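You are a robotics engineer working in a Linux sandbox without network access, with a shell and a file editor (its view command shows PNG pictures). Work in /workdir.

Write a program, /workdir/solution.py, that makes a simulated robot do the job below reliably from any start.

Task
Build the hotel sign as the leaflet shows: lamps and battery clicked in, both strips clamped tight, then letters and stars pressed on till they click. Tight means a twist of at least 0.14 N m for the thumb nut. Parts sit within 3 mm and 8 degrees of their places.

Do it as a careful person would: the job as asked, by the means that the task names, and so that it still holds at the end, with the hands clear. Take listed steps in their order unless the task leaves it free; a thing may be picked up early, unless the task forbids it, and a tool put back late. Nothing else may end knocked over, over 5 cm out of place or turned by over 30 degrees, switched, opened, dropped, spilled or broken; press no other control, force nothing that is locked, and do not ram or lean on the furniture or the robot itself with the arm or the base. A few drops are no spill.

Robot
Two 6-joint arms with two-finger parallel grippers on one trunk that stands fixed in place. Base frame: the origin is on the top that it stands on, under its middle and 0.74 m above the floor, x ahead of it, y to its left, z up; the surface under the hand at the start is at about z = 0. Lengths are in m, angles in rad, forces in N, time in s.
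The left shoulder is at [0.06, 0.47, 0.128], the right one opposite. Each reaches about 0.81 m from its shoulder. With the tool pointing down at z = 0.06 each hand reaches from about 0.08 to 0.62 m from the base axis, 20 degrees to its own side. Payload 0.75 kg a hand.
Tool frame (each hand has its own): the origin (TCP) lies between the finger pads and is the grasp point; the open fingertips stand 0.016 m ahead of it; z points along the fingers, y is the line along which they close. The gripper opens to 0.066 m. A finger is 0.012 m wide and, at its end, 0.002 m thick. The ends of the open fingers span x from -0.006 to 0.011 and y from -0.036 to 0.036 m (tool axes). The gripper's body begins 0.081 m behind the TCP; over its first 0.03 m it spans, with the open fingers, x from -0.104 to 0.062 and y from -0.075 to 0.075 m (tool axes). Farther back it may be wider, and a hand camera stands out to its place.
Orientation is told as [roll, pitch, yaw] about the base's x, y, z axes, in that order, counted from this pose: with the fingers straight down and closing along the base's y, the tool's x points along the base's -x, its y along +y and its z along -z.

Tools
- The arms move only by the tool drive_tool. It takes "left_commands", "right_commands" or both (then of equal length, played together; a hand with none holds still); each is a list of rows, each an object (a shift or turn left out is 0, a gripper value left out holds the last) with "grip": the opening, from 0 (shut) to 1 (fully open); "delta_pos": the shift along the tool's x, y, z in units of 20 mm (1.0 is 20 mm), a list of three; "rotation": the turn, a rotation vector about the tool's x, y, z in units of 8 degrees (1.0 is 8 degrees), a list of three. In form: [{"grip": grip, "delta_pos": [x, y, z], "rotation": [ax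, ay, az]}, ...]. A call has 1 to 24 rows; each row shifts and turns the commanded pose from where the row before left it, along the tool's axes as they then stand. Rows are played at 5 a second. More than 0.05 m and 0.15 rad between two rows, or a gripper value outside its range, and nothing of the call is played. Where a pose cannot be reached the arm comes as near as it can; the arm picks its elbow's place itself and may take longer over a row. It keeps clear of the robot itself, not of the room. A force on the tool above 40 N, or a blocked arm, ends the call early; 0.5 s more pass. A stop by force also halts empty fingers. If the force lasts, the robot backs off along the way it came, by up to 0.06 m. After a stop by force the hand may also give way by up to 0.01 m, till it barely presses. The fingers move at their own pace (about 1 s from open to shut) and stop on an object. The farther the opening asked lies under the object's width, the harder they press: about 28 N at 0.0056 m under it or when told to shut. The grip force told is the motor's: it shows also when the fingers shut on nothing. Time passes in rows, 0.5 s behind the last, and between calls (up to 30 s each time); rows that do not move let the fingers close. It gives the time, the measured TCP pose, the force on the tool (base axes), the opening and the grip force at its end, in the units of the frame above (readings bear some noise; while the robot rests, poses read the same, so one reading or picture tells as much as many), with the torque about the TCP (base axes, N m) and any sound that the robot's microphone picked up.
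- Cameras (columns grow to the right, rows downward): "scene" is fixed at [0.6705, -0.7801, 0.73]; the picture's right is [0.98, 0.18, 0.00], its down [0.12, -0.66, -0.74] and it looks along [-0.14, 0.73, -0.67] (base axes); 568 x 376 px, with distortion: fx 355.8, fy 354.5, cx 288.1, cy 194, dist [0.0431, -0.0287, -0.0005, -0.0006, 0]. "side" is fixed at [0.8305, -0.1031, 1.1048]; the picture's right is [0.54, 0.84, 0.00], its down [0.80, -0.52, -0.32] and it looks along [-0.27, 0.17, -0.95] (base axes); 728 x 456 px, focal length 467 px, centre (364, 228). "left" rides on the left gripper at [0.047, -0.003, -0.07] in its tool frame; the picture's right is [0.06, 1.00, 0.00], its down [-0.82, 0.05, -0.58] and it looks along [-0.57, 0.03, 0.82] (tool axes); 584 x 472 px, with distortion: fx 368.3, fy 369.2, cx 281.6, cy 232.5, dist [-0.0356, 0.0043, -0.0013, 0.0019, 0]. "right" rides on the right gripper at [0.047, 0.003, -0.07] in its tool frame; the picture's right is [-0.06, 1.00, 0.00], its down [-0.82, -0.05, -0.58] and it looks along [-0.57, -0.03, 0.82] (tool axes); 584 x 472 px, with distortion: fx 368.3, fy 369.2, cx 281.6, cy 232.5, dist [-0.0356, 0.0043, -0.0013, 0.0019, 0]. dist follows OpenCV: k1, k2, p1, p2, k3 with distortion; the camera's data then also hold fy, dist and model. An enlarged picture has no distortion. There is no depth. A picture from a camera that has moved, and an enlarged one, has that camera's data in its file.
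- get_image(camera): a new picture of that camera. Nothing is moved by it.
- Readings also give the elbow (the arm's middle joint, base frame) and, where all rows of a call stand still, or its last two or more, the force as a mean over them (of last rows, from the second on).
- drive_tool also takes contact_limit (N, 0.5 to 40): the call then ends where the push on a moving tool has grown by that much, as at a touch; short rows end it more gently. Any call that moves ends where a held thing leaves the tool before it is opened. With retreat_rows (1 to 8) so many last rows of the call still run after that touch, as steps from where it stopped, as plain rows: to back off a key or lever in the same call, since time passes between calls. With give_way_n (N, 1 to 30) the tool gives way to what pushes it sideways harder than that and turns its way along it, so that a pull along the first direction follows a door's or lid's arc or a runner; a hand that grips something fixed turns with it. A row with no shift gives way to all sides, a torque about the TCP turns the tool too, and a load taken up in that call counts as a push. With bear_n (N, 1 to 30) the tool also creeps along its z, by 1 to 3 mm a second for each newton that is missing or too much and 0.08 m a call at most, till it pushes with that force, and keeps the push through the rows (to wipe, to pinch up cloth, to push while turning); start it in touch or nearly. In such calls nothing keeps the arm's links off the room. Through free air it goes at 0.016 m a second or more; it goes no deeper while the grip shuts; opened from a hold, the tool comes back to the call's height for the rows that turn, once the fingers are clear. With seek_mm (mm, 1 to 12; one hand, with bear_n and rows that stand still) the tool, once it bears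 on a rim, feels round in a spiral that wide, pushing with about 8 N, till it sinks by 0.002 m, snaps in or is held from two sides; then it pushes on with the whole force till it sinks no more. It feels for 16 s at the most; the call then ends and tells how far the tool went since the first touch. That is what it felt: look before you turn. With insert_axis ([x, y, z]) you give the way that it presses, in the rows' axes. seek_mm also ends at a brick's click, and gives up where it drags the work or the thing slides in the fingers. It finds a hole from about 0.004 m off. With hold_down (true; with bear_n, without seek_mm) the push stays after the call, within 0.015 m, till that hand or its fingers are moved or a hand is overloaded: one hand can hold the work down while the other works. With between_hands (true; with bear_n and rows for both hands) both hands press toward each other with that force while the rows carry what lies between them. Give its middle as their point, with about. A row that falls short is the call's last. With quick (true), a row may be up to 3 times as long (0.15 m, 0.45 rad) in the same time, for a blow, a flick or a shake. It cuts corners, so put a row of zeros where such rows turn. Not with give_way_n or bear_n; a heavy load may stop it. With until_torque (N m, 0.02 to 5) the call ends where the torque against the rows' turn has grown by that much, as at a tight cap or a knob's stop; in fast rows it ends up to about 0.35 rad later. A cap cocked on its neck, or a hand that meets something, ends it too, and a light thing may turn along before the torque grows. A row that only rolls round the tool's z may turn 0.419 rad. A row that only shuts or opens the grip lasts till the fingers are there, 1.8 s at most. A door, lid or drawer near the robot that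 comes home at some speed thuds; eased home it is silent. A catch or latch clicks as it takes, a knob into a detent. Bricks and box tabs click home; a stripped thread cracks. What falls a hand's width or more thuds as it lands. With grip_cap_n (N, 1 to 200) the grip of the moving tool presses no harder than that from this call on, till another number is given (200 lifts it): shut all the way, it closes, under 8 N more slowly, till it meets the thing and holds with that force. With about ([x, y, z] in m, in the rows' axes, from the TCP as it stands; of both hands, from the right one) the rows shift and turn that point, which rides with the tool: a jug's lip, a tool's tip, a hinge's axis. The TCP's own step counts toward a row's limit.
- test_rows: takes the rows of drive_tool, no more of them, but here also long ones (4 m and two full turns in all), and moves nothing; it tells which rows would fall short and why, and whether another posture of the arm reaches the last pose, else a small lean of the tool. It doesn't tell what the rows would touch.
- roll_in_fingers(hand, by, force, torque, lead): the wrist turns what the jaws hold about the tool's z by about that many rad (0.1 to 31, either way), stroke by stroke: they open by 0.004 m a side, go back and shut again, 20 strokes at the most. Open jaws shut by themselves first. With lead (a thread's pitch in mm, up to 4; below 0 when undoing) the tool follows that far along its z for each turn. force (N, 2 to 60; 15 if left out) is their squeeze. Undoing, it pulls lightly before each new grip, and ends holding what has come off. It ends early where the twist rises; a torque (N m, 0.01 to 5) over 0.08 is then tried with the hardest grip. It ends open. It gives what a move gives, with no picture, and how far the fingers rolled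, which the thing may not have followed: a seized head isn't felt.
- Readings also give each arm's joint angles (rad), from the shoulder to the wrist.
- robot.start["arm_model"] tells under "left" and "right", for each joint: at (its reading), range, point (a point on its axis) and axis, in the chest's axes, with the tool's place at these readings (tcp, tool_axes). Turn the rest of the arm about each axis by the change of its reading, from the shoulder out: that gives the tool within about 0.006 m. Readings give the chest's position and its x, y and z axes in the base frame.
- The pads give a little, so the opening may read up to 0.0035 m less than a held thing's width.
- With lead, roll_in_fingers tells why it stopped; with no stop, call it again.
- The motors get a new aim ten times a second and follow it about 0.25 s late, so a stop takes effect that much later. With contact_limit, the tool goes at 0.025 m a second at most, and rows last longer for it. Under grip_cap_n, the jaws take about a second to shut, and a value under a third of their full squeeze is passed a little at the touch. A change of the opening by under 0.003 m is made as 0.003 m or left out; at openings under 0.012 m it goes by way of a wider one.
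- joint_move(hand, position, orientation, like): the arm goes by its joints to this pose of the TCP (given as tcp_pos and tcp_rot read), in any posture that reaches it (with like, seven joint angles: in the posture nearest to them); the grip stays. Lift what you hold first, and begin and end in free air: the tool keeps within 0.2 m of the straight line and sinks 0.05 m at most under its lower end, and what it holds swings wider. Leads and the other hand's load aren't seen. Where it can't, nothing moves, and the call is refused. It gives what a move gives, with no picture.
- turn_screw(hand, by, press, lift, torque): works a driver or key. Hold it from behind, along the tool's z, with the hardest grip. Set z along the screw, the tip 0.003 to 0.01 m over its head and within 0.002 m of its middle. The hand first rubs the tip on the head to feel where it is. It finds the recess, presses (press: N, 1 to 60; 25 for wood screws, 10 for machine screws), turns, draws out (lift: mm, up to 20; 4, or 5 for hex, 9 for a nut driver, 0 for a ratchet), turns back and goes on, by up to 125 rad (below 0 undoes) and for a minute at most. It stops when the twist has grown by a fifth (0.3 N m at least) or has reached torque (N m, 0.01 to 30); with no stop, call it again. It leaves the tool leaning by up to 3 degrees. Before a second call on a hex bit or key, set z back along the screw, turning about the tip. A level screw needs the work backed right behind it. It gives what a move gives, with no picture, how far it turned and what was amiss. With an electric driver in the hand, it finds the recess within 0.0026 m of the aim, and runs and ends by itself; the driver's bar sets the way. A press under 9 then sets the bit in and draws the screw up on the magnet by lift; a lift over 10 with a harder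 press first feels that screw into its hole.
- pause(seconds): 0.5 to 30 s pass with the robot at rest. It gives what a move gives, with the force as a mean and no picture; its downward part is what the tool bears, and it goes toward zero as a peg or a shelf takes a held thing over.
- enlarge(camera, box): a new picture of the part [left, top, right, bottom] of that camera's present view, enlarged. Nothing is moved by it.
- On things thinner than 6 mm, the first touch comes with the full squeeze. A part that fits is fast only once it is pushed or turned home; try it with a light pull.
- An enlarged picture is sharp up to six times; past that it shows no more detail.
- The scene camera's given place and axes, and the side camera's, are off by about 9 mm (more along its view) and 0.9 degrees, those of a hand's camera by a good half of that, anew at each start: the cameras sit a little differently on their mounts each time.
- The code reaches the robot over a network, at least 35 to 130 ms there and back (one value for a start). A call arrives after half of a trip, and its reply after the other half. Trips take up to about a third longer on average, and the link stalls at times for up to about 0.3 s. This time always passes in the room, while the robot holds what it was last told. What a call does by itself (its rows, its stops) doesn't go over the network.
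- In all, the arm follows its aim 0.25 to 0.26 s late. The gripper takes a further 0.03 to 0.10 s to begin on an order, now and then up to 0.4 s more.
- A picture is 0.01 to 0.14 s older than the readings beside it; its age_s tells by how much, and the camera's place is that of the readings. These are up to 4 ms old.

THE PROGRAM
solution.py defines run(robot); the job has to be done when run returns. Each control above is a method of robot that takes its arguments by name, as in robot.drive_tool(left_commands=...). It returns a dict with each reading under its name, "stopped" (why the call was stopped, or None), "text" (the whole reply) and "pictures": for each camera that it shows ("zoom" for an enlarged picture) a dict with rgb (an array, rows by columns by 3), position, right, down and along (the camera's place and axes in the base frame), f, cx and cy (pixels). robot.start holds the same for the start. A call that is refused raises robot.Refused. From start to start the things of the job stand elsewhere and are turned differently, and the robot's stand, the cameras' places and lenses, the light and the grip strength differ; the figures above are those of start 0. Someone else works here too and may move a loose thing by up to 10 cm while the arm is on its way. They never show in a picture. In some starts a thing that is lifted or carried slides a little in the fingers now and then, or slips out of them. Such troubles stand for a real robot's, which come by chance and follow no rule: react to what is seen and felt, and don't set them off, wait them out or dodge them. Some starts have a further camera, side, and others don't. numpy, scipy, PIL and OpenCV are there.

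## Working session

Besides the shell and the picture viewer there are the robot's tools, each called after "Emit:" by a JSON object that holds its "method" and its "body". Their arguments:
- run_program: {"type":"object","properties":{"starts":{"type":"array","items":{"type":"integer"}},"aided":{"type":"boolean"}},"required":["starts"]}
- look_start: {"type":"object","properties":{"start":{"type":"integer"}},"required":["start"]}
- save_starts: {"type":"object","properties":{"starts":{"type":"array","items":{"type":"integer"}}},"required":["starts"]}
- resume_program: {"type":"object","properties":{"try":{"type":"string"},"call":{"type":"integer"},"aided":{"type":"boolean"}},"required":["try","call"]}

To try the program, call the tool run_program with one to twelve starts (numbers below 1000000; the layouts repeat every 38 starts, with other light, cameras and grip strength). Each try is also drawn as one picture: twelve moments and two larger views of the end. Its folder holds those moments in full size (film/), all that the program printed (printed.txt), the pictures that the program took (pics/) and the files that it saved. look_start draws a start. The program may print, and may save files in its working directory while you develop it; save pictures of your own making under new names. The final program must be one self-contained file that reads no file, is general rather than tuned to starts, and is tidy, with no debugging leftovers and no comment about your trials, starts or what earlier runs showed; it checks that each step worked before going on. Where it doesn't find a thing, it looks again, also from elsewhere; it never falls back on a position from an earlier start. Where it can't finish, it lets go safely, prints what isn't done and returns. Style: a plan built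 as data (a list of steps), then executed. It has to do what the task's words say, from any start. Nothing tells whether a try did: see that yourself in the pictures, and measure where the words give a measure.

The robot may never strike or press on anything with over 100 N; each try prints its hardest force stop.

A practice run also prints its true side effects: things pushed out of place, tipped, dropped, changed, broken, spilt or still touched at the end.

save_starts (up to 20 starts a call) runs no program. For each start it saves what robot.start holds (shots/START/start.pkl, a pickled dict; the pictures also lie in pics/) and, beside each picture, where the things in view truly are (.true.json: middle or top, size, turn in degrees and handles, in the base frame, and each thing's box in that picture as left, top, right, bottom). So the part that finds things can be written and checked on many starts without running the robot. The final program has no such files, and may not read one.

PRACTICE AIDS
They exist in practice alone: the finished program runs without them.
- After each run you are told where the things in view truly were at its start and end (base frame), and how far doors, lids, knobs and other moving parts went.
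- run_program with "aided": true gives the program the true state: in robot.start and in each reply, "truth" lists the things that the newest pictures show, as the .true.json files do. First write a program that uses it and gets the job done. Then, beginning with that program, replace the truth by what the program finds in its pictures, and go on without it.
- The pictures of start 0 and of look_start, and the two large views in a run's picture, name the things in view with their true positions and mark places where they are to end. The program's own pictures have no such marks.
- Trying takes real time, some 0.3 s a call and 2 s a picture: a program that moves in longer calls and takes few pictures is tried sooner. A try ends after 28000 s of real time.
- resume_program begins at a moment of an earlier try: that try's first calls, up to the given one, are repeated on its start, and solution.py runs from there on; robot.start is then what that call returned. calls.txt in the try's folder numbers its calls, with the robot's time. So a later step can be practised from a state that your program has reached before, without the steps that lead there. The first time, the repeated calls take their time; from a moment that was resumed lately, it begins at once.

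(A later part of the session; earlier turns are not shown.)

```bash
cd /workdir && cat src/e_hand.py src/f_world.py
```

```text
# ---------------------------------------------------------------- arms

OPEN = 66 * MM
JOINTS = [0, 1, 3, 4, 5, 6]
LOW = np.array([-3.0, -1.0, 0.16, -3.0, 0.25, -3.0])
HIGH = np.array([3.0, 1.39, 2.5, 3.0, 2.17, 3.0])
STIFFNESS = np.array([80.0, 230, 400, 25, 100, 8])
GIVE = np.array([2, 5, 20, 4, 14, 4]) * 0.001
SLACK = np.array([[-2, -45, -10, -2, -4, -3], [2, -6, 2, 2, 4, 3]]) * 0.001


def tool_at(tip, yaw, lean=0.0):
    """The tool's frame with the fingertips at tip; a lean above 0 swings the camera overhead."""
    R = rz(yaw) @ DOWN @ ry(lean)
    return frame(R, np.asarray(tip, float) - R @ TIP)


def above(T, height):
    """The tool drawn back from T: straight up at first, then along its fingers."""
    return shifted(T, UP * height - max(height - 0.03, 0) * T[..., :3, 2] * (1, 1, 0))


def gripper_points():
    """Points on the shut gripper, the finger that each rides on, and the margin that it stands for."""
    rows = []
    for z in (15.5, 11, 6, 0, -7, -15, -25, -38, -52, -66):
        back = 15.5 - z
        for x in np.linspace(-1.1 - 0.34 * back, 9.2 + 0.2 * back, 3):
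            rows += [(x, k * (2.2 + 0.39 * back), z, k, (back > 12) + 2 * (back > 35)) for k in (-1, 1)]
    rows += [(x, 0, 15.5, k, 0) for x in (-1.1, 9.2) for k in (-1, 1)]
    rows += [(x, y, -81, 0, 4) for x in np.linspace(-104, 62, 8) for y in np.linspace(-75, 75, 7)]
    rows += [(x, y, -58, 0, 3) for x in (40, 52, 64) for y in (-22, -8, 8, 22)]
    rows = np.array(rows)
    return rows[:, :3] * MM, rows[:, 3:4], rows[:, 4].astype(int)


GRIPPER = gripper_points()


class Hand:
    """An arm. q is what its joints read, aim what they were told, and error what has to be
    added to q to give the tool's true pose; lag is how far they stay behind going down and up."""

    def __init__(self, robot, name):
        self.robot, self.name = robot, name
        model, picture = robot.start["arm_model"][name], robot.start["pictures"][name]
        point, chest = np.array(model["point"]), UP * robot.start["chest position"][2]
        self.shoulder = point[1] + chest
        self.links = norm(point[3] - point[1]), norm(point[5] - point[3]), norm(model["tcp"] - point[5])
        q = self.ik(frame(np.array(model["tool_axes"]).T, model["tcp"] + chest))
        self.zero = q - np.array(model["at"])[JOINTS] * self.signs(q, model)
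        self.sign = self.signs(q, model)
        self.heard = ""
        self.read(robot.start)
        self.aim, self.way, self.synced = self.q.copy(), np.zeros(6), False
        self.lag = SLACK.copy()
        self.error, self.side = np.zeros(6), np.sign(self.shoulder[1])
        self.load, self.hold, self.held, self.support, self.parked = None, None, 0.0, 0.0, False
        self.mount = self.find_mount(picture)

    def signs(self, q, model):
        axes = self.jacobian(q)[3:].T @ self.fk(q)[:3, :3].T
        return np.sign((axes * np.array(model["axis"])[JOINTS]).sum(1))

    def find_mount(self, picture):
        """The camera's true place on the gripper, from where the fingers show in its picture."""
        told = inv(self.tcp) @ View.told(picture)
        view = View(picture, told)
        view.rgb = 16 * np.sqrt(np.maximum(view.rgb, 0))
        fit = view.track(finger_shape(self.width / MM), np.eye(4), carry(spread(6, 0.35), inv(told)))
        return inv(fit.pose) @ told

    def read(self, reply):
        name = self.name
        self.reply = reply
        turn = Rotation.from_euler("xyz", reply[name + "_tcp_rot"]).as_matrix()
        self.tcp = frame(turn @ DOWN, reply[name + "_tcp_pos"])
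        self.q = self.zero + self.sign * np.array(reply[name + "_joint angles"])[JOINTS]
        self.width = reply[name + "_width"]
        self.force = np.array(reply.get(name + "_mean force", reply[name + "_force"]))
        self.heard += reply.get("heard", "")

    # kinematics

    def ik(self, T):
        a, b, c = self.links
        x, y, z = np.moveaxis(T[..., :3, 3] - c * T[..., :3, 2] - self.shoulder, -1, 0)
        waist, out = np.arctan2(y, x), np.hypot(x, y)
        elbow = np.arccos(np.clip((out ** 2 + z ** 2 - a * a - b * b) / (2 * a * b), -1, 1))
        shoulder = np.arctan2(out, z) - np.arctan2(b * np.sin(elbow), a + b * np.cos(elbow))
        M = ry(-shoulder - elbow) @ rz(-waist) @ T[..., :3, :3]
        return stack(waist, shoulder, elbow, np.arctan2(M[..., 1, 2], M[..., 0, 2]),
                     np.arccos(np.clip(M[..., 2, 2], -1, 1)), np.arctan2(M[..., 2, 1], -M[..., 2, 0]))

    def fk(self, q):
        a, b, c = self.links
        q = np.moveaxis(q, -1, 0)
        upper = rz(q[0]) @ ry(q[1])
        fore = upper @ ry(q[2])
        R = fore @ rz(q[3]) @ ry(q[4]) @ rz(q[5])
        return frame(R, self.shoulder + a * upper[..., 2] + b * fore[..., 2] + c * R[..., 2])

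    def spheres(self, q):
        """Middles and radii of spheres that enclose the arm's links."""
        upper = rz(q[..., 0]) @ ry(q[..., 1])
        elbow = self.shoulder + self.links[0] * upper[..., 2]
        knee = self.shoulder + 0.3 * (upper @ ry(-math.atan2(0.06, 0.3)))[..., 2]
        wrist = elbow + self.links[1] * (upper @ ry(q[..., 2]))[..., 2]
        tool = self.fk(q)
        chain = ((self.shoulder, knee, np.linspace(0.4, 1, 11), 0.034), (knee, elbow, (0.5, 1), 0.05),
                 (elbow, wrist, (0.08, 0.16), 0.045), (elbow, wrist, np.linspace(0.25, 1, 10), 0.036),
                 (wrist, tool[..., :3, 3], (0.15, 0.3, 0.45), 0.04))
        middles = [a + t * (b - a) for a, b, steps, _ in chain for t in steps]
        return np.stack(middles, -2), np.array([r for _, _, steps, r in chain for _ in steps])

    def jacobian(self, q):
        T = self.fk(q)
        return np.array([offset(T, moved) / 1e-5 for moved in self.fk(q + 1e-5 * np.eye(6))]).T

    def joints_for(self, T):
        return np.clip(self.ik(T) - self.error, LOW, HIGH)

    def strain(self, T):
        """How badly a pose suits the arm: 0 at ease, about 1 nearly stretched, infinite out of reach."""
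        exact = self.ik(T)
        q = exact - self.error
        room = np.minimum(np.minimum(q - LOW, HIGH - q).min(-1), exact[..., 2] - 0.15)
        cost = np.maximum(0.9 - exact[..., 2], 0) ** 2 * 3 + np.maximum(0.12 - room, 0) * 8
        return np.where(room > 0, cost, np.inf)

    @property
    def pose(self):
        return self.fk(self.q + self.error)

    @property
    def tip(self):
        return apply(self.pose, TIP)

    # moving

    def jump(self, q):
        """Go by the joints; this also sets anew what they were told."""
        T = self.fk(q)
        reading = np.zeros(7)
        reading[JOINTS] = (q - self.zero) * self.sign
        turn = Rotation.from_matrix(T[:3, :3] @ DOWN).as_euler("xyz")
        try:
            self.read(self.robot.joint_move(hand=self.name, position=T[:3, 3].tolist(),
                                            orientation=turn.tolist(), like=reading.tolist()))
        except self.robot.Refused:
            return self.play([q])
        self.aim, self.way, self.synced = q.copy(), np.sign(q - self.aim), not self.reply["stopped"]
        return self.reply

    def play(self, aims, grip=None, **options):
        """Send the joints through these aims, in as many rows as that takes."""
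        rows, last = [], self.aim
        for aim in aims:
            most = 0.4 if np.array_equal(aim[:5], last[:5]) else 0.13
            for count in range(1, 200):
                poses = self.fk(np.linspace(last, aim, count + 1))
                steps = np.array(list(map(offset, poses, poses[1:])))
                if (np.linalg.norm(steps.reshape(-1, 2, 3), axis=2) < (0.04, most)).all() \
                        and np.abs(aim - last).max() < 0.4 * count:
                    break
            for step in steps:
                step = (step / np.repeat([0.02, 8 * DEG], 3)).round(6).tolist()
                rows.append({"delta_pos": step[:3], "rotation": step[3:]})
                if grip is not None:
                    rows[-1]["grip"] = float(np.clip(grip / OPEN, 0, 1))
            self.way = np.where(np.abs(aim - last) > 0.0005, np.sign(aim - last), self.way)
            last = aim
        self.aim = np.array(last)
        for i in range(0, len(rows), 24):
            self.read(self.robot.drive_tool(**{self.name + "_commands": rows[i:i + 24]}, **options))
            if self.reply["stopped"]:
                self.aim, self.synced = self.q + self.lag.mean(0), False
                break
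        return self.reply

    def glide(self, *poses, step=0.03, grip=None, **options):
        """Move the tool along straight lines through these poses, making up for the joints' friction."""
        before, path = self.q, [self.q]
        for start, end in zip((self.pose,) + poses, poses):
            d = offset(start, end)
            count = math.ceil(max(norm(d[:3]) / step, norm(d[3:]) / 0.1) - 1e-6)
            path += [self.joints_for(start @ nudge(d * (i + 1) / count)) for i in range(count)]
        aims, lag = [], self.aim - self.q
        for a, b in zip(path, path[1:]):
            lag = np.where(np.abs(b - a) * len(path) < 0.001, lag, np.where(b > a, self.lag[1], self.lag[0]))
            aims.append(b + lag)
        reply = self.play(aims, grip, **options)
        moved = self.q[1] - before[1]
        if self.synced and not options and abs(moved) > 0.003 and moved * (path[-1] - path[-2])[1] > 0:
            way = int(moved > 0)
            self.lag[way, 1] += 0.5 * np.clip(self.aim[1] - self.q[1] - self.lag[way, 1], -0.008, 0.008)
        return reply

    def levers(self, point):
        """How each joint shifts a point that rides with the tool, and turns the tool (base axes)."""
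        J, T = self.jacobian(self.q + self.error), self.pose
        turn = T[:3, :3] @ J[3:]
        return np.vstack([T[:3, :3] @ J[:3] - skew(point - T[:3, 3]) @ turn, turn])

    def inch(self, point, shift, turn=0.0):
        """Shift a point that rides with the tool and turn the tool about the upright, by elbow and
        wrist alone: waist and shoulder stick too much for small steps, so they are left at rest."""
        step = np.r_[0, 0, np.linalg.solve(self.levers(point)[[0, 1, 2, 5], 2:], np.r_[shift, turn])]
        way = np.where(np.abs(step) > 0.001, np.sign(step), self.way)
        aim = self.aim + step + (way - self.way) * (SLACK[1] - SLACK[0]) * 0.4
        aim = np.clip(aim, self.q + step + SLACK[0] - GIVE, self.q + step + SLACK[1] + GIVE)
        aim[:2] = (self.q + self.lag.mean(0))[:2]
        return self.play([aim, aim])

    def bear(self, point, force):
        """Tell the joints what it takes to meet this force at a point that rides with the tool."""
        aim = self.q + self.lag.mean(0) - self.levers(point)[:3].T @ force / STIFFNESS
        count = math.ceil(norm(offset(self.fk(self.aim), self.fk(aim))[:3]) / 0.01)
        return self.play(list(np.linspace(self.aim, aim, count + 1)[1:]) + [aim] * 3)

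    def roll(self, angle, **options):
        aim = np.r_[self.aim[:5], angle]
        return self.play([aim] * 3, **options)

    def grip(self, opening, **options):
        return self.play([self.aim], opening, **options)

    def spread(self):
        if self.width < OPEN - 4 * MM:
            self.grip(OPEN)

    def look(self):
        picture = self.robot.get_image(camera=self.name)["pictures"][self.name]
        view = View(picture, self.pose @ self.mount)
        front, back, heel, ridge = np.array(FINGER) + (0, self.width / MM / 2, 0)
        outline = np.array([ridge + (ridge - front) * 0.6, front, back, heel + (heel - back) * 0.5])
        for k in (-1, 1):
            uv, side = view.pixels(outline * (MM, k * MM, MM), self.pose), view.c[0] + k * 2000
            cv2.fillPoly(view.free, [np.round(np.vstack([uv, (side, 2000), (side, uv[0, 1])])).astype(np.int32)], 0)
        view.free = cv2.erode(view.free, np.ones((5, 5)))
        return view


class Calibration:
    """Learns the errors of both arms' joints from their views of the case, which lies level."""

    def __init__(self, hands):
        self.state, self.doubt, self.known = np.zeros(15), np.zeros((15, 15)), False
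        self.part = {hand: slice(6 * i, 6 * i + 6) for i, hand in enumerate(hands)}
        self.last = {hand: hand.q for hand in hands}
        for hand, own in self.part.items():
            hand.error = self.state[own]
            J = hand.jacobian(hand.ik(tool_at((0.42, 0.55 * hand.shoulder[1], 0.05), 0)))[:3]
            self.doubt[own, own] = np.linalg.inv(np.eye(6) / (3 * DEG) ** 2 + J.T @ J / (6 * MM) ** 2)

    def learn(self, hand, view, fit, touched=True):
        """Take in one fit of the case, set the view's camera right and return the case's pose."""
        seen, own = inv(view.camera) @ fit.pose, self.part[hand]
        self.doubt[own, own] += np.eye(6) * (0.0008 + 0.004 * norm(hand.q - self.last[hand])) ** 2
        self.doubt[12:, 12:] += touched * np.diag([1.5 * MM, 1.5 * MM, 0.5 * DEG]) ** 2
        self.last[hand], noise = hand.q, 6 * fit.cov + spread(0.3, 0.15)

        def miss(x):
            return offset(hand.fk(hand.q + x[own]) @ hand.mount @ seen, flat(x[12], x[13], 0, x[14]))

        for fresh in (not self.known, True):
            start, doubt = self.state.copy(), self.doubt.copy()
            if fresh:
                start[12:], doubt[12:], doubt[:, 12:] = np.r_[fit.pose[:2, 3], yaw_of(fit.pose)], 0, 0
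                doubt[12:, 12:] = np.diag([0.1, 0.1, 1.0]) ** 2
            x = start
            for _ in range(3):
                r = miss(x)
                H = np.array([(miss(x + 1e-5 * e) - r) / 1e-5 for e in np.eye(15)]).T
                r = r + H @ (start - x)
                S = np.linalg.inv(H @ doubt @ H.T + noise)
                x = start - doubt @ H.T @ S @ r
            if r @ S @ r < 25:
                self.state[:], self.doubt, self.known = x, doubt - doubt @ H.T @ S @ H @ doubt, True
                break
        view.camera = hand.pose @ hand.mount
        return view.camera @ seen

    def unsure(self, hand, T):
        """Covariance of the pose T of a thing at rest as this hand's camera will find it."""
        J, own = hand.jacobian(hand.q + hand.error), self.part[hand]
        return carry(J @ self.doubt[own, own] @ J.T, inv(hand.pose) @ T)


# ---------------------------------------------------------------- what stands where

AREA = (0.10, 0.80, -0.72, 0.68)
COUNT = {"case": 1, "leaflet": 1, "board": 2, "star strip": 1, "letter strip": 1, "bar": 2,
         "battery": 1, "nut": 2, "lamp": 4, **dict.fromkeys("HOTEL", 1), "star": 3}
SYMMETRY = {"board": 2, "bar": 2, "battery": 2, "lamp": 2, "H": 2, "O": 2, "star": 5, "nut": 6}
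FURNITURE = ("case", "leaflet", "board")
MARGINS = (1, 2, 4, 7, 11, 14)
LEVEL = spread((3, 3, 1.5), (0.7, 0.7, 4))
TILTED = spread((2, 2, 3), (12, 12, 4))
TOPPLED = 50 * DEG


def leaning(x, y, yaw):
    """The frame of the leaflet with the middle of its lower edge at x, y."""
    return flat(x, y, 3 * MM, yaw) @ frame(rz(TURN / 4) @ rx(60 * DEG))


def level(T, z=None):
    return flat(*T[:2, 3], T[2, 3] if z is None else z, yaw_of(T))


class Thing:
    def __init__(self, kind, pose):
        self.kind, self.pose, self.shape, self.misses = kind, pose, SHAPES[kind], 0

    @property
    def middle(self):
        return apply(self.pose, UP * self.shape.top / 2)

    def hull(self, view):
        return cv2.convexHull(view.pixels(self.shape.point, self.pose).astype(np.float32))


class Relief:
    """The height of everything on the table, on a grid of 1 mm, widened by each of the margins."""

    STEP = 0.25 * MM

    def __init__(self, things):
        self.corner = np.array(AREA[::2])
        size = np.round((np.array(AREA[1::2]) - self.corner) / MM).astype(int)
        height = np.zeros(size[::-1], np.float32)
        for thing in things:
            T, shape = thing.pose, thing.shape
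            if tilt_of(T) < 5 * DEG:
                M = np.c_[T[:2, :2] * shape.CELL, T[:2, :2] @ shape.corner + T[:2, 3] - self.corner] / MM
                layer = cv2.warpAffine(shape.height, M, tuple(size), flags=cv2.INTER_NEAREST, borderValue=-1)
                np.maximum(height, layer + np.float32(T[2, 3]), out=height)
            elif thing.kind != "leaflet":
                P = apply(T, shape.point)
                hull = cv2.convexHull(np.round((P[:, :2] - self.corner) / MM).astype(np.int32))
                np.maximum(height, cv2.fillConvexPoly(np.zeros_like(height), hull, P[:, 2].max()), out=height)
        height = cv2.convertScaleAbs(height, alpha=1 / self.STEP)
        self.maps = np.array([height] + [cv2.dilate(height, disc(r)) for r in MARGINS])
        self.leaflets = [inv(t.pose) for t in things if t.kind == "leaflet"]

    def height(self, P, margin=-1):
        j, i = np.moveaxis(np.round((P[..., :2] - self.corner) / MM).astype(int), -1, 0)
        return self.STEP * self.maps[margin + 1, i.clip(0, self.maps.shape[1] - 1), j.clip(0, self.maps.shape[2] - 1)]

    def from_leaflet(self, P):
        gap = np.full(P.shape[:-1], np.inf)
        for T in self.leaflets:
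            local = apply(T, P)
            gap = np.minimum(gap, np.linalg.norm(local - local.clip((-0.21, 0, -0.01), (0.21, 0.297, 0)), axis=-1))
        return gap

    def gaps(self, hand, T, opening):
        """How far the gripper stays above the table's things, with three margins, and how far
        gripper and arm stay from the leaflet."""
        points, finger, margin = GRIPPER
        P = apply(T, points) + finger * (T[:, :3, 1] * np.reshape(opening, (-1, 1)) / 2)[:, None]
        bottom = P[..., 2] - np.take(MARGINS, margin) * 0.4 * MM
        over = [(bottom - self.height(P, np.minimum(margin + k, 5))).min(-1) for k in range(3)]
        middles, radii = hand.spheres(hand.ik(T))
        beside = np.minimum(self.from_leaflet(P).min(-1) - 5 * MM, (self.from_leaflet(middles) - radii).min(-1))
        return over, beside

    def cost(self, hand, T, opening, wary=6 * MM):
        """How awkward each of these poses of the tool is; infinite where it can't be taken."""
        shape = T.shape[:-2]
        T, opening = T.reshape(-1, 4, 4), np.broadcast_to(opening, shape).ravel()
        cost = hand.strain(T)
        reached = np.flatnonzero(np.isfinite(cost))
        for part in (reached[i:i + 300] for i in range(0, len(reached), 300)):
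            over, beside = self.gaps(hand, T[part], opening[part])
            extra = 0.5 * (over[1] < -MM) + 0.3 * (over[2] < -MM) + 40 * np.maximum(wary + 0.015 - beside, 0)
            cost[part] += np.where((over[0] < -MM) | (beside < wary), np.inf, extra)
        return cost.reshape(shape)


class World:
    def __init__(self):
        self.things, self.built, self.reliefs = [], [], {}

    def of(self, kind):
        return [t for t in self.things if t.kind == kind]

    def build(self, built):
        """Note which parts are on the case, each with its seat."""
        self.built, shape = built, case_shape()
        for kind, seat in built:
            shape.add(SHAPES[kind], seat)
        self.of("case")[0].shape = shape.done()

    def mark_tray(self):
        """The board that the strips lie on has rails."""
        for board in self.of("board"):
            for strip in self.of("star strip"):
                x, y, _ = apply(inv(board.pose), strip.pose[:3, 3])
                if abs(x) < 0.15 and abs(y) < 0.125 and board.shape is not TRAY:
                    board.shape, board.pose = TRAY, board.pose @ flat(0, 0, 0, math.pi * (y > 0))

    def relief(self, *without):
        things = [t for t in self.things if t not in without]
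        key = tuple((t.shape, t.pose.round(3).tobytes()) for t in things)
        relief = self.reliefs.pop(key, None) or Relief(things)
        self.reliefs = dict(list(self.reliefs.items())[-3:] + [(key, relief)])
        return relief

    def ground(self):
        return self.relief(*(t for t in self.things if t.kind not in FURNITURE))

    def floor(self, kind, T):
        """The height at which a thing of this kind comes to lie at T."""
        if kind in FURNITURE:
            return 0.0
        P = apply(T, SHAPES[kind].point)
        return float(np.percentile(self.ground().height(P if kind in RAILED else (P + 3 * T[:3, 3]) / 4), 97))

    def settle(self, view, kind, T, cov):
        """Fit a loose thing that is near T as one that lies level, or else tilted or on its side."""
        shape = SHAPES[kind]
        if kind == "leaflet":
            return view.track(shape, T, cov + spread(2, 1))
        pivot, eye = flat(0, 0, -shape.top), view.camera[:3, 3]
        ray = apply(T, UP * shape.top / 2) + UP * shape.top / 2 - eye
        rest = level(T)
        for _ in range(2):
            z = self.floor(kind, rest)
            rest = flat(*(eye + ray * (z + shape.top - eye[2]) / ray[2])[:2], z, yaw_of(T))
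        fit = view.track(shape, rest, cov + carry(LEVEL, pivot), 2)
        if kind in FURNITURE + RAILED[:2] or not 0.25 < fit.support < 0.9:
            return fit
        others = []
        if self.uneven(kind, fit.pose):
            starts = [fit.pose] + [T] * (5 * DEG < tilt_of(T) < TOPPLED)
            others += [view.track(shape, S, cov + carry(TILTED, pivot), 3) for S in starts]
        if kind in ("lamp", "battery"):
            for k in (-1, 1):
                roll = frame(rx(k * TURN / 4), (0, k * shape.top / 2, shape.high[1]))
                others.append(view.track(shape, level(fit.pose, z) @ roll, carry(cov + LEVEL + spread(2, 0), roll), 3))
        return max([fit] + [f for f in others if f.evidence > 1.15 * fit.evidence and tilt_of(f.pose) > 5 * DEG],
                   key=lambda f: (f is not fit, f.support + 0.04 * f.pose[:3, 2] @ T[:3, 2]))

    def uneven(self, kind, T):
        """Whether there is an edge or another thing here that a thing could be propped on."""
        size = norm(SHAPES[kind].high)
        others = (t for t in self.things if t.kind not in FURNITURE)
        beside = any(0.012 < norm(t.pose[:2, 3] - T[:2, 3]) < size + min(norm(t.shape.high), 0.03) for t in others)
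        return beside or np.ptp(self.ground().height(apply(T, SHAPES[kind].point * 1.4))) > 2 * MM

    def guesses(self, view, kind, shape=None):
        """Places in a picture where a thing of this kind may be, each with a score."""
        shape, fold = shape or SHAPES[kind], SYMMETRY.get(kind, 1)
        if kind == "leaflet":
            plans = (Plan(view, leaning(x, 0, a * DEG), (-0.6, 0.6, -0.15, 0.4), 4 * MM)
                     for x, a in zip(*every((0.26, 0.29, 0.32, 0.35, 0.38), (-14, 0, 14))))
            found = [g for plan in plans for g in plan.search(shape, 0, np.arange(-9, 10, 3) * DEG, 1, 100)]
            return [(s, leaning(*(T[:3, 3] - T[:3, 1] * (T[2, 3] - 3 * MM) / T[2, 1])[:2], yaw_of(T) - TURN / 4))
                    for s, T in sorted(found, key=lambda g: -g[0])[:3]]
        radius = norm(shape.high - shape.low) / 2
        cell = 1.5 * MM if radius < 0.1 else 4 * MM
        z, height = {"case": (14 * MM, 14 * MM), "board": (6 * MM, 6 * MM)}.get(kind, (19 * MM, shape.top))
        if (z, cell) not in view.plans:
            view.plans[z, cell] = Plan(view, flat(0, 0, z), AREA, cell)
        count = math.ceil(TURN / fold * radius / (2.5 * cell))
        return view.plans[z, cell].search(shape, height, np.arange(count) * TURN / fold / count, 8,
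                                          50 if radius < 0.1 else 110)

    def find(self, views, wanted, doubt=spread(0, 0), anywhere=False):
        """Look in these pictures for so many more things of each kind, and note them."""
        guesses = []
        for view in views:
            guesses += [(score, kind, view, T) for kind in wanted if wanted[kind] > 0 for score, T in self.guesses(view, kind)
                        if score > 0.3 and not self.taken(view, kind, T, anywhere)]
            view.plans.clear()
        fits, tried = [], dict.fromkeys(wanted, 0)
        for score, kind, view, T in sorted(guesses, key=lambda g: -g[0]):
            if tried[kind] < 4 + 3 * wanted[kind]:
                tried[kind] += 1
                fit = self.settle(view, kind, T, doubt)
                if kind == "case":
                    fit = max(fit, self.settle(view, kind, fit.pose @ flat(0, 0, 0, math.pi), doubt), key=lambda f: f.support)
                if fit.support > 0.6 and fit.share > (0.3 if kind in FURNITURE else 0.6):
                    fits.append((fit.support * min(fit.share, 1) ** 0.35 * fit.evidence ** 0.15, kind, view, fit))
        wanted, found = dict(wanted), []
        for _, kind, view, fit in sorted(fits, key=lambda f: -f[0]):
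            if wanted[kind] > 0 and not self.taken(view, kind, fit.pose, anywhere):
                wanted[kind] -= 1
                found.append(Thing(kind, fit.pose))
                self.things.append(found[-1])
                found[-1].fit = fit
        return found

    def check(self, view):
        """Correct the loose things that a picture shows, and forget those that it should show but doesn't."""
        for thing in [t for t in self.things if t.kind not in ("case", "leaflet")]:
            if view.usable(view.pixels(thing.shape.point, thing.pose)).mean() > (0.4 if thing.kind == "board" else 0.8):
                fit = self.settle(view, thing.kind, thing.pose, spread(2, 2))
                if fit.support > 0.55:
                    thing.pose = fit.pose
                else:
                    self.things.remove(thing)

    def taken(self, view, kind, T, anywhere):
        """Whether something known already shows where this thing would be."""
        uv = tuple(view.pixels(UP * SHAPES[kind].top, T))
        if kind in ("case", "leaflet"):
            return False
        if kind == "board":
            return any(norm(t.pose[:3, 3] - T[:3, 3]) < 0.25 for t in self.things if t.kind in ("board", "case"))
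        others = [t for t in self.things if t.kind != "board" and not (anywhere and t.kind == "case")]
        others += [Thing(kind, case.pose @ seat) for case in self.of("case") for like, seat in self.built if like == kind]
        return any(cv2.pointPolygonTest(t.hull(view), uv, True) > -4 for t in others)
```

```bash
cd /workdir && cat src/g_scout.py src/h_plan.py
```

```text
# ---------------------------------------------------------------- getting about and looking round

class Trouble(Exception):
    """Something did not go as it should; the step may be tried again."""


class OutOfReach(Trouble):
    """The case has to stand elsewhere for this step."""


CLEAR = 0.075
LOOKOUTS = ((0.52, 0.30, 0.42), (0.60, 0.18, 0.30), (0.60, 0.40, 0.30), (0.40, 0.38, 0.30), (0.40, 0.14, 0.30))


class Scout:
    """Moves the hands through free air and keeps the picture of the world up to date."""

    def __init__(self, robot):
        self.robot, self.world = robot, World()
        self.hands = self.left, self.right = Hand(robot, "left"), Hand(robot, "right")
        self.calibration = Calibration(self.hands)
        self.expected = dict(COUNT)

    @property
    def case(self):
        return self.world.of("case")[0]

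    def missing(self, *kinds):
        return {kind: self.expected[kind] - len(self.world.of(kind)) for kind in kinds or self.expected}

    # moving

    def headroom(self, hand, path):
        """The least room that a hand and its load have along a path of joint angles."""
        relief = self.world.relief(hand.load)
        q = np.vstack([np.linspace(a, b, 4 + int(14 * np.abs(b - a).max())) for a, b in zip(path, path[1:])])
        T = hand.fk(q + hand.error)
        over, beside = relief.gaps(hand, T, hand.width)
        room = np.minimum(over[2] - 0.012, beside - 0.006)
        if hand.load:
            P = apply(T @ hand.hold, hand.load.shape.point[::7])
            room = np.minimum(room, np.minimum(P[..., 2] - relief.height(P, 5), relief.from_leaflet(P)).min(-1) - 0.012)
        return room.min() - min(room[0], room[-1], 0)

    def travel(self, hand, T):
        """Take a hand to T by its joints, raising the arm on the way as far as is needed."""
        for other in self.hands:
            if other is not hand:
                self.park(other)
        self.swing(hand, T)

    def swing(self, hand, T):
        self.rise(hand)
        start, goal, paths = hand.q, hand.joints_for(T), []
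        for lift in (0, 0.08, 0.16, 0.3, 0.5):
            up = np.array([0, -lift, 0, 0, 0, 0])
            paths += [[start, goal]] if not lift else [[start, goal + up, goal], [start, start + up, goal],
                                                        [start, start + up, goal + up, goal]]
        for q in max(paths, key=lambda path: min(self.headroom(hand, path), -1e-4))[1:]:
            hand.jump(np.clip(q, LOW, HIGH) + hand.lag.mean(0))
        hand.parked = False
        if hand.reply["stopped"] and norm(hand.q - goal) > 0.1:
            raise Trouble("the arm was stopped on its way")

    def rise(self, hand, height=CLEAR):
        start, way = hand.pose, height - hand.tip[2]
        if way > 0.008:
            hand.glide(above(start, min(way, 0.03)), above(start, way))

    def park(self, hand):
        if not hand.parked:
            self.swing(hand, tool_at((0.37, 0.45 * hand.side, 0.22), hand.side * -0.3))
            hand.parked = True

    # looking

    def viewpoint(self, hand, point, distance, slant=0.0, heading=None):
        """A pose from which the hand's camera has this point in its view."""
        yaw, lean, far = every(np.arange(24) * 15 * DEG, np.arange(-15, 41, 5) * DEG, (1, 1.2, 1.5))
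        T = tool_at((0, 0, 0), yaw, lean)
        camera = T @ hand.mount
        ray = camera[:, :3, :3] @ unit(np.array([0, -0.1, 1]))
        T = shifted(T, np.asarray(point) - (distance * far)[:, None] * ray - camera[:, :3, 3])
        cost = 3 * np.abs(np.arccos(-ray[:, 2]) - slant) + 4 * (far - 1) + 0.2 * np.abs(hand.ik(T) - hand.q).max(1)
        cost += 0.4 * self.world.relief().cost(hand, T, OPEN, 0.025)
        cost += np.where(apply(T, TIP[None])[:, 0, 2] < CLEAR, np.inf, 0)
        if heading is not None:
            cost += 2 * np.abs(wrap(yaw - heading))
        return T[cost.argmin()] if np.isfinite(cost.min()) else None

    def peek(self, hand, point, distance, slant=0.0, heading=None):
        """Go and take a picture of a point; a list with that picture, or an empty one."""
        T = self.viewpoint(hand, point, distance, slant, heading)
        if T is None:
            return []
        self.travel(hand, T)
        hand.spread()
        return [hand.look()]

    def see_case(self, hand, view, doubt=spread((3, 3, 0.5), (0.3, 0.3, 1)), touched=True, anew=True):
        """Find the case in a picture, anew if it has been moved, and learn from it."""
        case = self.case
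        unsure = self.calibration.unsure(hand, case.pose)
        fit = view.track(case.shape, case.pose, doubt + unsure)
        if anew and fit.support < 0.62:
            starts = [case.pose] + [T for _, T in self.world.guesses(view, case.kind, case.shape)[:3]]
            starts += [T @ flat(0, 0, 0, math.pi) for T in starts[1:]]
            wide = spread((8, 8, 1), (0.3, 0.3, 3)) + unsure
            other = max((view.track(case.shape, level(T, 0), wide) for T in starts), key=lambda f: f.support * f.share ** 0.3)
            fit = other if other.support > max(fit.support + 0.08, 0.6) else fit
        if fit.support < 0.5:
            return None
        seen = self.calibration.learn(hand, view, fit, touched)
        case.pose = level(seen, 0)
        return seen

    def calibrate(self, hand):
        heading = math.atan2(*(self.case.pose[:3, 3] - hand.shoulder)[1::-1])
        seen = 0
        for distance, slant, turn in ((0.25, 30, 0.9), (0.22, 45, 0), (0.25, 30, -0.9), (0.3, 15, 1.6), (0.3, 15, -1.6)):
            if seen < 3:
                for view in self.peek(hand, self.case.pose[:3, 3], distance, slant * DEG, heading + turn * hand.side):
                    seen += self.see_case(hand, view, touched=False) is not None
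        if seen < 2:
            raise Trouble(f"the {hand.name} hand's camera can't make out the case")

    def find_case(self):
        for hand in (self.right, self.left):
            for y in (-0.04, -0.16, 0.08):
                for view in self.peek(hand, (0.52, y, 0), 0.36, 20 * DEG):
                    if self.world.find([view], {"case": 1}, spread((5, 5, 8), (4, 4, 0))):
                        return self.see_case(hand, view, spread(8, 3))
        raise Trouble("the case is nowhere to be seen")

    def find_leaflet(self, hand):
        """The arms pass close over the leaflet's corners, so its place has to be known well."""
        world = self.world
        rough = world.of("leaflet")
        middle = np.mean([apply(t.pose, (0, 0.06, 0)) for t in rough], 0)
        for shift in (0, 0.12, -0.12):
            views = self.peek(hand, middle + (0, shift, 0), 0.36, 15 * DEG)
            if world.find(views, {"leaflet": 1}, spread((10, 4, 4), 1.5)):
                world.things = [t for t in world.things if t not in rough]
                return

    def find_all(self, views, anywhere=False):
        world = self.world
        world.find(views, self.missing("board"), spread((3, 3, 1), 1))
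        world.find(views, self.missing(*RAILED[:2]), spread((3, 3, 8), 0), anywhere)
        world.mark_tray()
        world.find(views, {kind: n for kind, n in self.missing().items() if kind not in FURNITURE}, anywhere=anywhere)

    def nearer(self, point):
        return min(self.hands, key=lambda hand: norm(point - hand.shoulder))

    def hunt(self, kind, near, tries):
        """Look for a missing thing from ever more places, beginning with those near a point."""
        places = [np.r_[near[:2], 0]] + list(stack(*every((0.3, 0.42, 0.54, 0.66), np.arange(-0.54, 0.55, 0.12)), 0))
        for k, place in enumerate(sorted(places, key=lambda p: norm(p - places[0]))[:tries]):
            if self.missing(kind)[kind] > 0:
                self.find_all(self.peek(self.nearer(place), place, 0.25, 15 * DEG * (k % 2)), anywhere=tries > 12)

    def home(self, kind):
        """The middle of the board on which a kind is handed out."""
        tray = kind in RAILED + ("battery", "nut")
        boards = [t.pose[:3, 3] for t in self.world.of("board") if (t.shape is TRAY) == tray]
        return boards[0] if boards else self.case.pose[:3, 3]

    def survey(self):
        world = self.world
        if not world.find([View(self.robot.start["pictures"]["scene"])], {"leaflet": 1}, spread((12, 8, 8), 2)):
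            world.things += [Thing("leaflet", leaning(x, y, 0)) for x in (0.29, 0.35) for y in (-0.17, 0.17)]
        self.find_case()
        for hand in (self.right, self.left):
            self.calibrate(hand)
            if hand is self.right:
                self.find_leaflet(hand)
            self.find_all([view for x, y, distance in LOOKOUTS
                           for view in self.peek(hand, (x, y * hand.side, 0), distance)])
        for kind in self.expected:
            if kind not in FURNITURE:
                self.hunt(kind, self.home(kind), 10)


# ---------------------------------------------------------------- choosing grips and ways

def either_height(*grips):
    return [(x, y, z, way, width, dislike + extra) for x, y, way, width, dislike in grips
            for z, extra in ((5, 0), (7, 0.3))]


# Where the fingertips go (mm), the direction in which they close (degrees), the width, the dislike.
STRIP_GRIPS = [(0, 0, 0.3, 90, 50, 0)]
CASE_GRIPS = [(x, 0, 12, 90, 26, 0) for x in (-105, -55, 0, 55, 105)] \
    + [(x, y, 13, 0, 21, 0.3) for x in (-131.5, 131.5) for y in (-ROW, ROW)]
GRIPS = {
    "lamp": either_height((0, 0, 90, 18, 0), (0, 0, 0, 42, 0.2)),
    "battery": either_height((0, 0, 90, 28, 0), (0, 0, 0, 56, 0.3)),
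    "letter strip": STRIP_GRIPS,
    "star strip": STRIP_GRIPS,
    "bar": [(0, 0, 1, 0, 20, 0)],
    "nut": [(0, 0, 4, way, 22, 0) for way in range(0, 180, 30)],
    "H": either_height((0, 0, 0, 34, 0), (-12, 0, 90, 40, 2), (12, 0, 90, 40, 2)),
    "O": either_height((0, 0, 0, 34, 0), (0, 0, 90, 40, 0.1)),
    "T": either_height((0, 0, 90, 40, 0), (0, 0, 0, 10, 0.2)),
    "E": either_height((-10, 0, 90, 40, 0), (-2.5, 0, 0, 29, 0.6)),
    "L": either_height((-11, 0, 90, 40, 0), (-12, 2, 0, 10, 0.2)),
    "star": [(3 * math.cos(way * DEG), 3 * math.sin(way * DEG), 4.5, way, 32, 0) for way in range(90, 450, 72)],
}
LAID = RAILED + ("nut",)
LEANS = np.array([0, 8, 15, 22, 28, 33, 37, 40, 43, 46, 55, 62, 70])
RELAY, DRAG = 1.5, 1.2
STRIDE, FOOTING = 0.015, 0.13
OUTLINE = Shape(14).mark(box(-142, 142, -61, 61), 15, ANY).solid(box(0, 1, 0, 1), 0).done().point
SPIN = np.arange(-2.8, 2.81, 0.2)


def holds_of(grips, most=46):
    """Frames of the tool on a thing, with the width and the dislike of each."""
    x, y, z, way, width, dislike = np.array(grips, float).T
    leans = LEANS[LEANS <= most] * DEG
    k, flip, lean = every(np.arange(len(x)), (-90, 90), np.r_[-leans[1:], leans])
    T = tool_at(stack(x[k], y[k], z[k] + 4 * np.abs(np.sin(lean))) * MM, (way[k] + flip) * DEG, lean)
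    return shifted(T, T[:, :3, 2] * (3.5 * MM, 3.5 * MM, 0)), width[k] * MM, dislike[k]


def firmness(kind, holds, slack=0.0):
    """How little these holds are liked for setting a thing in; infinite where they aren't a proper grip."""
    x, y, z, way, _, dislike = np.array(GRIPS[kind], float).T
    pad = apply(holds, [TIP - UP * 3.5 * MM])[:, 0] / MM
    closing = np.c_[np.cos(way * DEG), np.sin(way * DEG), 0 * way]
    if kind == "nut":
        square, aside = np.abs(holds[:, 2:3, 1]) < 0.1, np.linalg.norm(pad[:, :2], axis=1, keepdims=True) + 0 * x
    else:
        square = np.abs(holds[:, :3, 1] @ closing.T) > math.cos((7 + slack) * DEG)
        aside = np.abs((pad[:, :1] - x) * closing[:, 1] - (pad[:, 1:2] - y) * closing[:, 0])
    higher = np.abs(pad[:, 2:] - 3.2 - z)
    return np.where(square & (aside < 5.5 + slack) & (higher < 3.2 + slack / 2), dislike, np.inf).min(1)


def turns_of(kind):
    fold = SYMMETRY.get(kind, 1)
    return flat(0, 0, 0, np.arange(fold) * TURN / fold)


def onto(base, step):
    """Poses in the plane, as x, y and yaw, that lie at these steps from a base."""
    c, s = np.cos(base[..., 2]), np.sin(base[..., 2])
    return base + stack(c * step[..., 0] - s * step[..., 1], s * step[..., 0] + c * step[..., 1], step[..., 2])


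def drags_of(grips):
    """Where the case goes, step by step, when it is dragged by each grip in each direction. The grip
    can't twist it against its friction, so it is given the turn that it takes by itself."""
    x, y = np.array(grips)[:, None, :2].transpose(2, 0, 1) * MM
    dx, dy = STRIDE * np.cos(np.arange(16) * TURN / 16), STRIDE * np.sin(np.arange(16) * TURN / 16)
    turn = (x * dy - y * dx) / (FOOTING ** 2 + x ** 2 + y ** 2)
    poses = [np.zeros(turn.shape + (3,))]
    for _ in range(15):
        poses.append(onto(poses[-1], onto(stack(x + dx, y + dy, turn), stack(-x, -y, 0.0))))
    return np.stack(poses[1:], 2)


def longest_run(good):
    edges = np.flatnonzero(np.diff(np.r_[0, good, 0])).reshape(-1, 2)
    return slice(*max(edges, key=np.ptp, default=(0, 0)))


def reach(hand, T, opening, relief):
    """How awkward it is to come down to these poses of the tool."""
    lean = np.arccos(np.clip(-T[..., 2, 2], -1, 1)) / (30 * DEG)
    cost = relief.cost(hand, T, opening) + lean ** 2 * np.where(T[..., 2, 0] < 0, 0.7, 0.35)
    cost += 2 * np.abs(T[..., 2, 1])
    reached = np.isfinite(cost)
    cost[reached] += 0.3 * relief.cost(hand, above(T[reached], CLEAR), OPEN)
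    return cost


class Ease:
    """A table of how awkward it is for a hand to grip at each place, for each direction in which the
    fingers close, and to turn a nut there. Only the leaflet counts as being in the way."""

    CORNER, CELL, FINE, WORST = np.array([0.225, -0.5]), 0.025, 4, 9.0

    def __init__(self, hand, leaflets):
        x, y, way, lean = np.meshgrid(np.arange(22), np.arange(41), np.arange(24) * 15 * DEG,
                                      np.array([0, -15, 15, -28, 28, -37, 35]) * DEG, indexing="ij", sparse=True)
        relief, R = Relief(leaflets), tool_at((0, 0, 0), way + TURN / 4, lean)
        tips = stack(x, y, 0) * self.CELL + np.r_[self.CORNER, 0.025]
        cost = np.array([reach(hand, shifted(R[0], row), 45 * MM, relief) for row in tips])
        upright = cost[..., 0]
        share = np.isfinite(upright).mean(-1)
        spin = np.where(share > 0.33, 2 * upright.min(-1) + 2 * (1 - share), np.inf)
        cost = cost.min(-1).reshape(22, 41, 2, 12).min(2)
        table = np.minimum(np.dstack([cost, cost.min(-1), spin]), self.WORST).astype(np.float32)
        self.table = ndimage.zoom(table, [((n - 1) * self.FINE + 1) / n for n in (22, 41)] + [1], order=1)

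    def at(self, xy, column):
        i, j = np.moveaxis(np.rint((xy[..., :2] - self.CORNER) * (self.FINE / self.CELL)).astype(int), -1, 0)
        inside = (i >= 0) & (i < self.table.shape[0]) & (j >= 0) & (j < self.table.shape[1])
        return np.where(inside, self.table[i * inside, j * inside, column], self.WORST)

    def grip(self, xy, way=None):
        return self.at(xy, 12 if way is None else np.rint(way / (15 * DEG)).astype(int) % 12)

    def spin(self, xy):
        return self.at(xy, 13)


class Planner(Scout):
    """Weighs grips, places to put a thing down on its way, and places for the case."""

    def look_round(self):
        self.survey()
        self.ease = {hand: Ease(hand, self.world.of("leaflet")) for hand in self.hands}

    def picks(self, hand, thing):
        """Poses of the tool for taking a thing, with their openings, widths and costs."""
        toppled = tilt_of(thing.pose) > TOPPLED
        holds, width, dislike = holds_of(GRIPS[thing.kind], 70 if toppled else 46)
        ways = [(thing.pose, 15 * MM, 0), (thing.pose, 7 * MM, 0.5)]
        if not toppled and thing.kind not in RAILED:
            upright = flat(*thing.middle[:2], thing.pose[2, 3], yaw_of(thing.pose))
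            nearer = unit((hand.shoulder - thing.middle) * (1, 1, 0)) * MM
            ways += [(shifted(upright, short * nearer) @ flat(0, 0, 0, twist * DEG), 22 * MM, 0.6 + abs(twist) / 15 + short / 4)
                     for twist in (-30, -15, 0, 15, 30) for short in (0, 7)]
        T = np.concatenate([pose @ holds for pose, _, _ in ways])
        opening = np.concatenate([np.minimum(width + extra, OPEN) for _, extra, _ in ways])
        cost = np.concatenate([0.3 * dislike + extra for _, _, extra in ways])
        cost += reach(hand, T, opening, self.world.relief(thing))
        good = np.isfinite(cost)
        return T[good], opening[good], np.tile(width, len(ways))[good], cost[good]

    def seating(self, hand, kind, holds, width, seat, relief):
        """Costs of setting a thing in with these holds, for each way round that it fits."""
        cost = np.tile(firmness(kind, holds), (len(turns_of(kind)), 1))
        firm, seat = np.isfinite(cost[0]), above(seat, 3 * MM * (kind in LAID))
        cost[:, firm] += 2 * reach(hand, seat @ turns_of(kind)[:, None] @ holds[firm], width[firm] + 4 * MM, relief)
        return cost

    def spots(self, radius, *without):
        """Level places within the working area that have this much room round them."""
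        relief = self.world.relief(*without)
        height = relief.maps[0] * np.float32(relief.STEP)
        even = cv2.morphologyEx(height, cv2.MORPH_GRADIENT, np.ones((3, 3))) < 1.5 * MM
        room = cv2.distanceTransform((even & (height < 9 * MM)).astype(np.uint8), cv2.DIST_L2, 3) * MM
        P = stack(*every(np.arange(0.30, 0.62, 0.0125), np.arange(-0.42, 0.43, 0.0125)), 0)
        j, i = np.round((P[:, :2] - relief.corner) / MM).astype(int).T
        P[:, 2] = height[i, j]
        good = (room[i, j] > radius + 6 * MM) & (relief.from_leaflet(P) > radius + 0.02)
        return P[good], 20 * np.maximum(radius + 0.03 - room[i, j][good], 0)

    def rests(self, giver, thing, seat):
        """Poses in which a hand may put a thing down, and what it costs to go on from each to the seat."""
        kind, relief, chosen = thing.kind, self.world.relief(thing), []
        places, tight = self.spots(min(norm(thing.shape.high), 0.032), thing)
        for taker in self.hands:
            for k in np.argsort(self.ease[giver].grip(places) + self.ease[taker].grip(places) + tight):
                if len(chosen) < (7 if taker is self.left else 12) and all(norm(places[k] - c) > 0.03 for c in chosen):
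                    chosen.append(places[k])
        k, yaw = every(np.arange(len(chosen)), np.arange(18) * 20 * DEG)
        poses = flat(*np.reshape(chosen, (-1, 3))[k].T, yaw)
        under = relief.height(apply(poses, thing.shape.point[::5]), 2)
        poses = poses[(np.abs(under - poses[:, 2:3, 3]) < 1.5 * MM).all(1)]
        holds, width, _ = holds_of(GRIPS[kind], 37)
        cost = np.full(len(poses), np.inf if seat is not None else 0.0)
        for hand in self.hands if seat is not None else ():
            last = self.seating(hand, kind, holds, width, seat, relief).min(0)
            best = [i for i in np.argsort(last)[:16] if np.isfinite(last[i])]
            take = reach(hand, poses[:, None] @ holds[best], np.minimum(width[best] + 15 * MM, OPEN), relief)
            cost = np.minimum(cost, (take + last[best]).min(1, initial=np.inf))
        poses, cost = poses[np.isfinite(cost)], cost[np.isfinite(cost)] + RELAY
        if tilt_of(thing.pose) > TOPPLED:
            rocked = frame(rx(np.array([-25, 25]) * DEG), UP * thing.shape.high[1] * math.sin(25 * DEG))
            poses, cost = (poses[:, None] @ rocked).reshape(-1, 4, 4), np.repeat(cost, 2)
        return poses, cost

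    def onward(self, hand, thing, holds, width, before, seat, reluctance=0.0):
        """The best way on with one of these holds: its cost, the hold's index, the pose to bring the
        thing to, and the turn in its seat, which is None if that pose is only a rest."""
        relief, best = self.world.relief(thing), (np.inf, None, None, None)
        if seat is not None and len(holds):
            cost = before + self.seating(hand, thing.kind, holds, width, seat, relief)
            turn, k = np.unravel_index(cost.argmin(), cost.shape)
            if np.isfinite(cost.min()):
                best = cost.min(), k, seat @ turns_of(thing.kind)[turn], turns_of(thing.kind)[turn]
        if len(holds) and best[0] > before.min() + RELAY + 0.5 + reluctance:
            poses, after = self.rests(hand, thing, seat)
            some = np.argsort(before)[:30]
            cost = reach(hand, poses[:, None] @ holds[some], np.minimum(width[some] + 10 * MM, OPEN), relief)
            cost += before[some] + after[:, None] + reluctance
            if cost.min(initial=np.inf) < best[0]:
                rest, k = np.unravel_index(cost.argmin(), cost.shape)
                best = cost.min(), some[k], poses[rest], None
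        return best

    def route(self, thing, seat):
        """The best start for bringing a thing to its seat: hand, pose of the tool and opening."""
        best = np.inf, (None, None, None)
        for hand in sorted(self.hands, key=lambda h: norm(h.shoulder - thing.middle)):
            T, opening, width, cost = self.picks(hand, thing)
            cost += 0.1 * np.abs(hand.ik(T) - hand.q).max(1, initial=0)
            if cost.min(initial=np.inf) < best[0]:
                total, k, _, _ = self.onward(hand, thing, inv(thing.pose) @ T, width, cost, seat)
                if total < best[0]:
                    best = total, (hand, T[k], opening[k])
        return best[1]

    def spindle(self, hand, seat, relief):
        """Joint angles that turn the upright tool about a nut, as far as it is free to, and their cost."""
        q = np.tile(hand.ik(frame(DOWN, seat[:3, 3] + UP * (TIP[2] + 4 * MM))), (len(SPIN), 1))
        q[:, 5] = SPIN
        cost = relief.cost(hand, hand.fk(q), 34 * MM)
        run = longest_run(np.isfinite(cost))
        if run.stop - run.start < 8 or norm(hand.fk(q[0])[:2, 3] - seat[:2, 3]) > MM:
            return q[:0], np.inf
        return q[run], 2 * cost[run].mean() + 2 * (1 - len(cost[run]) / len(SPIN))

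    # the case

    def case_grips(self):
        strips = [(x, seat[1, 3] / MM, RIM + 0.5, 90, 50, 0) for kind, seat in self.world.built
                  if kind in RAILED[:2] for x in (-95, -45, 0, 45, 95)]
        return strips or CASE_GRIPS

    def crowding(self, relief, xy, yaw):
        """How close the case comes to other things at these places: 0 with room round it, 40 and more touching."""
        P = apply(flat(xy[..., 0], xy[..., 1], 0, yaw), OUTLINE)
        gap = relief.from_leaflet(P).min(-1)
        hits = [(relief.height(P, margin) > MM).any(-1) | (gap < 0.012 + MARGINS[margin] * MM) for margin in (1, 3, 5)]
        outside = (P[..., 0].min(-1) < 0.26) | (xy[..., 0] > 0.62) | (np.abs(P[..., 1]).max(-1) > 0.4)
        return 40 * hits[0] + 6 * (hits[1] | outside) + 0.5 * hits[2]

    def labour(self, jobs, xy, yaw):
        """How hard it is to set these parts in with the case at each of these places."""
        places, tight = self.spots(0.027, self.case)
        shared = np.min([sum(self.ease[hand].grip(places, way * DEG) for hand in self.hands)
                         for way in range(0, 180, 15)], 0) + tight
        cases, relay = flat(xy[..., 0], xy[..., 1], 0, yaw), np.full(yaw.shape, 20.0)
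        for k in np.argsort(shared)[:200:3]:
            covered = (np.abs(((places[k] - cases[..., None, :3, 3]) @ cases[..., :3, :2])[..., 0, :]) < (0.18, 0.10)).all(-1)
            relay = np.where(covered, relay, np.minimum(relay, RELAY + shared[k]))
        total = 0
        for kind, seat in jobs:
            owner, point = self.nearer(self.home(kind)), (cases @ seat[:, 3])[..., :2]
            passing = relay + 5 * (kind in RAILED[:2])
            ways = {way: dislike for _, _, _, way, _, dislike in sorted(GRIPS[kind], key=lambda g: -g[5])}
            total += np.min([2 * self.ease[hand].grip(point, yaw + way * DEG) + dislike + passing * (hand is not owner)
                             for hand in self.hands for way, dislike in ways.items()], 0)
            if kind == "nut":
                total += 2 * np.min([self.ease[hand].spin(point) for hand in self.hands], 0)
        return total

    def case_moves(self, jobs, later):
        """Drags of the case that lead, in a few of them, to where these jobs are easier, best first.
        The jobs of later on count too, as the case is easier to shift than to turn."""
        relief, here, grips = self.world.relief(self.case), self.case.pose, self.case_grips()
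        size, cell = np.array([45, 45, 48]), np.array([0.0125, 0.0125, TURN / 48])
        start = np.r_[here[:2, 3], yaw_of(here)]
        grid = start + (stack(*np.indices(size)) - size // 2) * cell
        toll = np.array([self.crowding(relief, row[..., :2], row[..., 2]) for row in grid])
        free, goal = toll < 1, np.full(size, np.inf)
        free[tuple(size // 2)] = True
        for some in [jobs] + later:
            labour = np.full(size, 200.0)
            labour[free] = self.labour(some, grid[free][:, :2], grid[free][:, 2])
            goal = np.where(free, labour, np.inf) if some is jobs else goal + np.minimum(
                labour, np.minimum(labour.min((0, 1)) + 2 * DRAG, labour.min() + 6 * DRAG))
        slips, points, ways = drags_of(grips), np.array(grips)[:, None, None, :2] * MM, np.array(grips)[:, 3, None, None] * DEG
        states, spent, first, best = start[None], np.zeros(1), None, {}
        for _ in range(4):
            ends = onto(states[:, None, None, None], slips)
            index = np.rint((ends - start) / cell).astype(int) + size // 2
            index = np.ravel_multi_index(np.moveaxis(index, -1, 0), size, mode=("clip", "clip", "wrap"))
            tips = onto(ends, np.concatenate([points, ways[..., None]], -1))
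            awkward = np.min([np.maximum.accumulate(self.ease[hand].grip(tips, tips[..., 2]), -1) for hand in self.hands], 0)
            cost = DRAG + awkward * np.where(awkward > 4, 5, 0.7) + np.cumsum(0.03 + 0.05 * toll.ravel()[index], -1)
            cost = (spent[:, None, None, None] + cost).reshape(len(states), -1)
            first = np.arange(cost.size)[None] if first is None else np.broadcast_to(first[:, None], cost.shape)
            cost, first, index, ends = cost.ravel(), first.ravel(), index.ravel(), ends.reshape(-1, 3)
            total = cost + goal.ravel()[index]
            for k in np.argsort(total)[:3000]:
                best[first[k]] = min(total[k], best.get(first[k], np.inf))
            order = np.flatnonzero(np.isfinite(total))
            order = order[np.argsort(cost[order])]
            coarse = np.ravel_multi_index(np.array(np.unravel_index(index[order], size)) // 2, size)
            order = order[np.unique(coarse, return_index=True)[1]]
            order = order[np.argsort(cost[order] + 0.15 * goal.ravel()[index[order]])[:250]]
            states, spent, first = ends[order], cost[order], first[order]
        for action in sorted(best, key=best.get)[:80]:
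            grip, way, last = np.unravel_index(action, slips.shape[:3])
            yield best[action] - goal[tuple(size // 2)], grips[grip], onto(start, slips[grip, way, :last + 1])

    def case_drag(self, jobs, later, urgency):
        """The best drag that a hand can really make: hand, hold, width and the poses of the case; or None."""
        relief = self.world.relief(self.case)
        for loss, grip, path in self.case_moves(jobs, later):
            if loss > urgency:
                break
            crowding = self.crowding(relief, path[:, :2], path[:, 2])
            if crowding[2:].max(initial=0) < 40 and crowding[-1] <= max(crowding[0], 6.5):
                holds, width, _ = holds_of([grip], 40)
                poses, opening, options = flat(path[:, 0], path[:, 1], 0, path[:, 2]), min(width[0] + 12 * MM, OPEN), []
                for hand in self.hands:
                    cost = reach(hand, self.case.pose @ holds, opening, self.world.relief())
                    for k in np.flatnonzero(np.isfinite(cost)):
                        T = poses @ holds[k]
                        if np.abs(np.diff(hand.ik(T), axis=0)).max(initial=0) < 1:
                            options.append((cost[k] + reach(hand, T, opening, relief).max(), hand, holds[k]))
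                cost, hand, hold = min(options, key=lambda option: option[0], default=(np.inf, None, None))
                if np.isfinite(cost):
                    return hand, hold, width[0], poses
        return None
```

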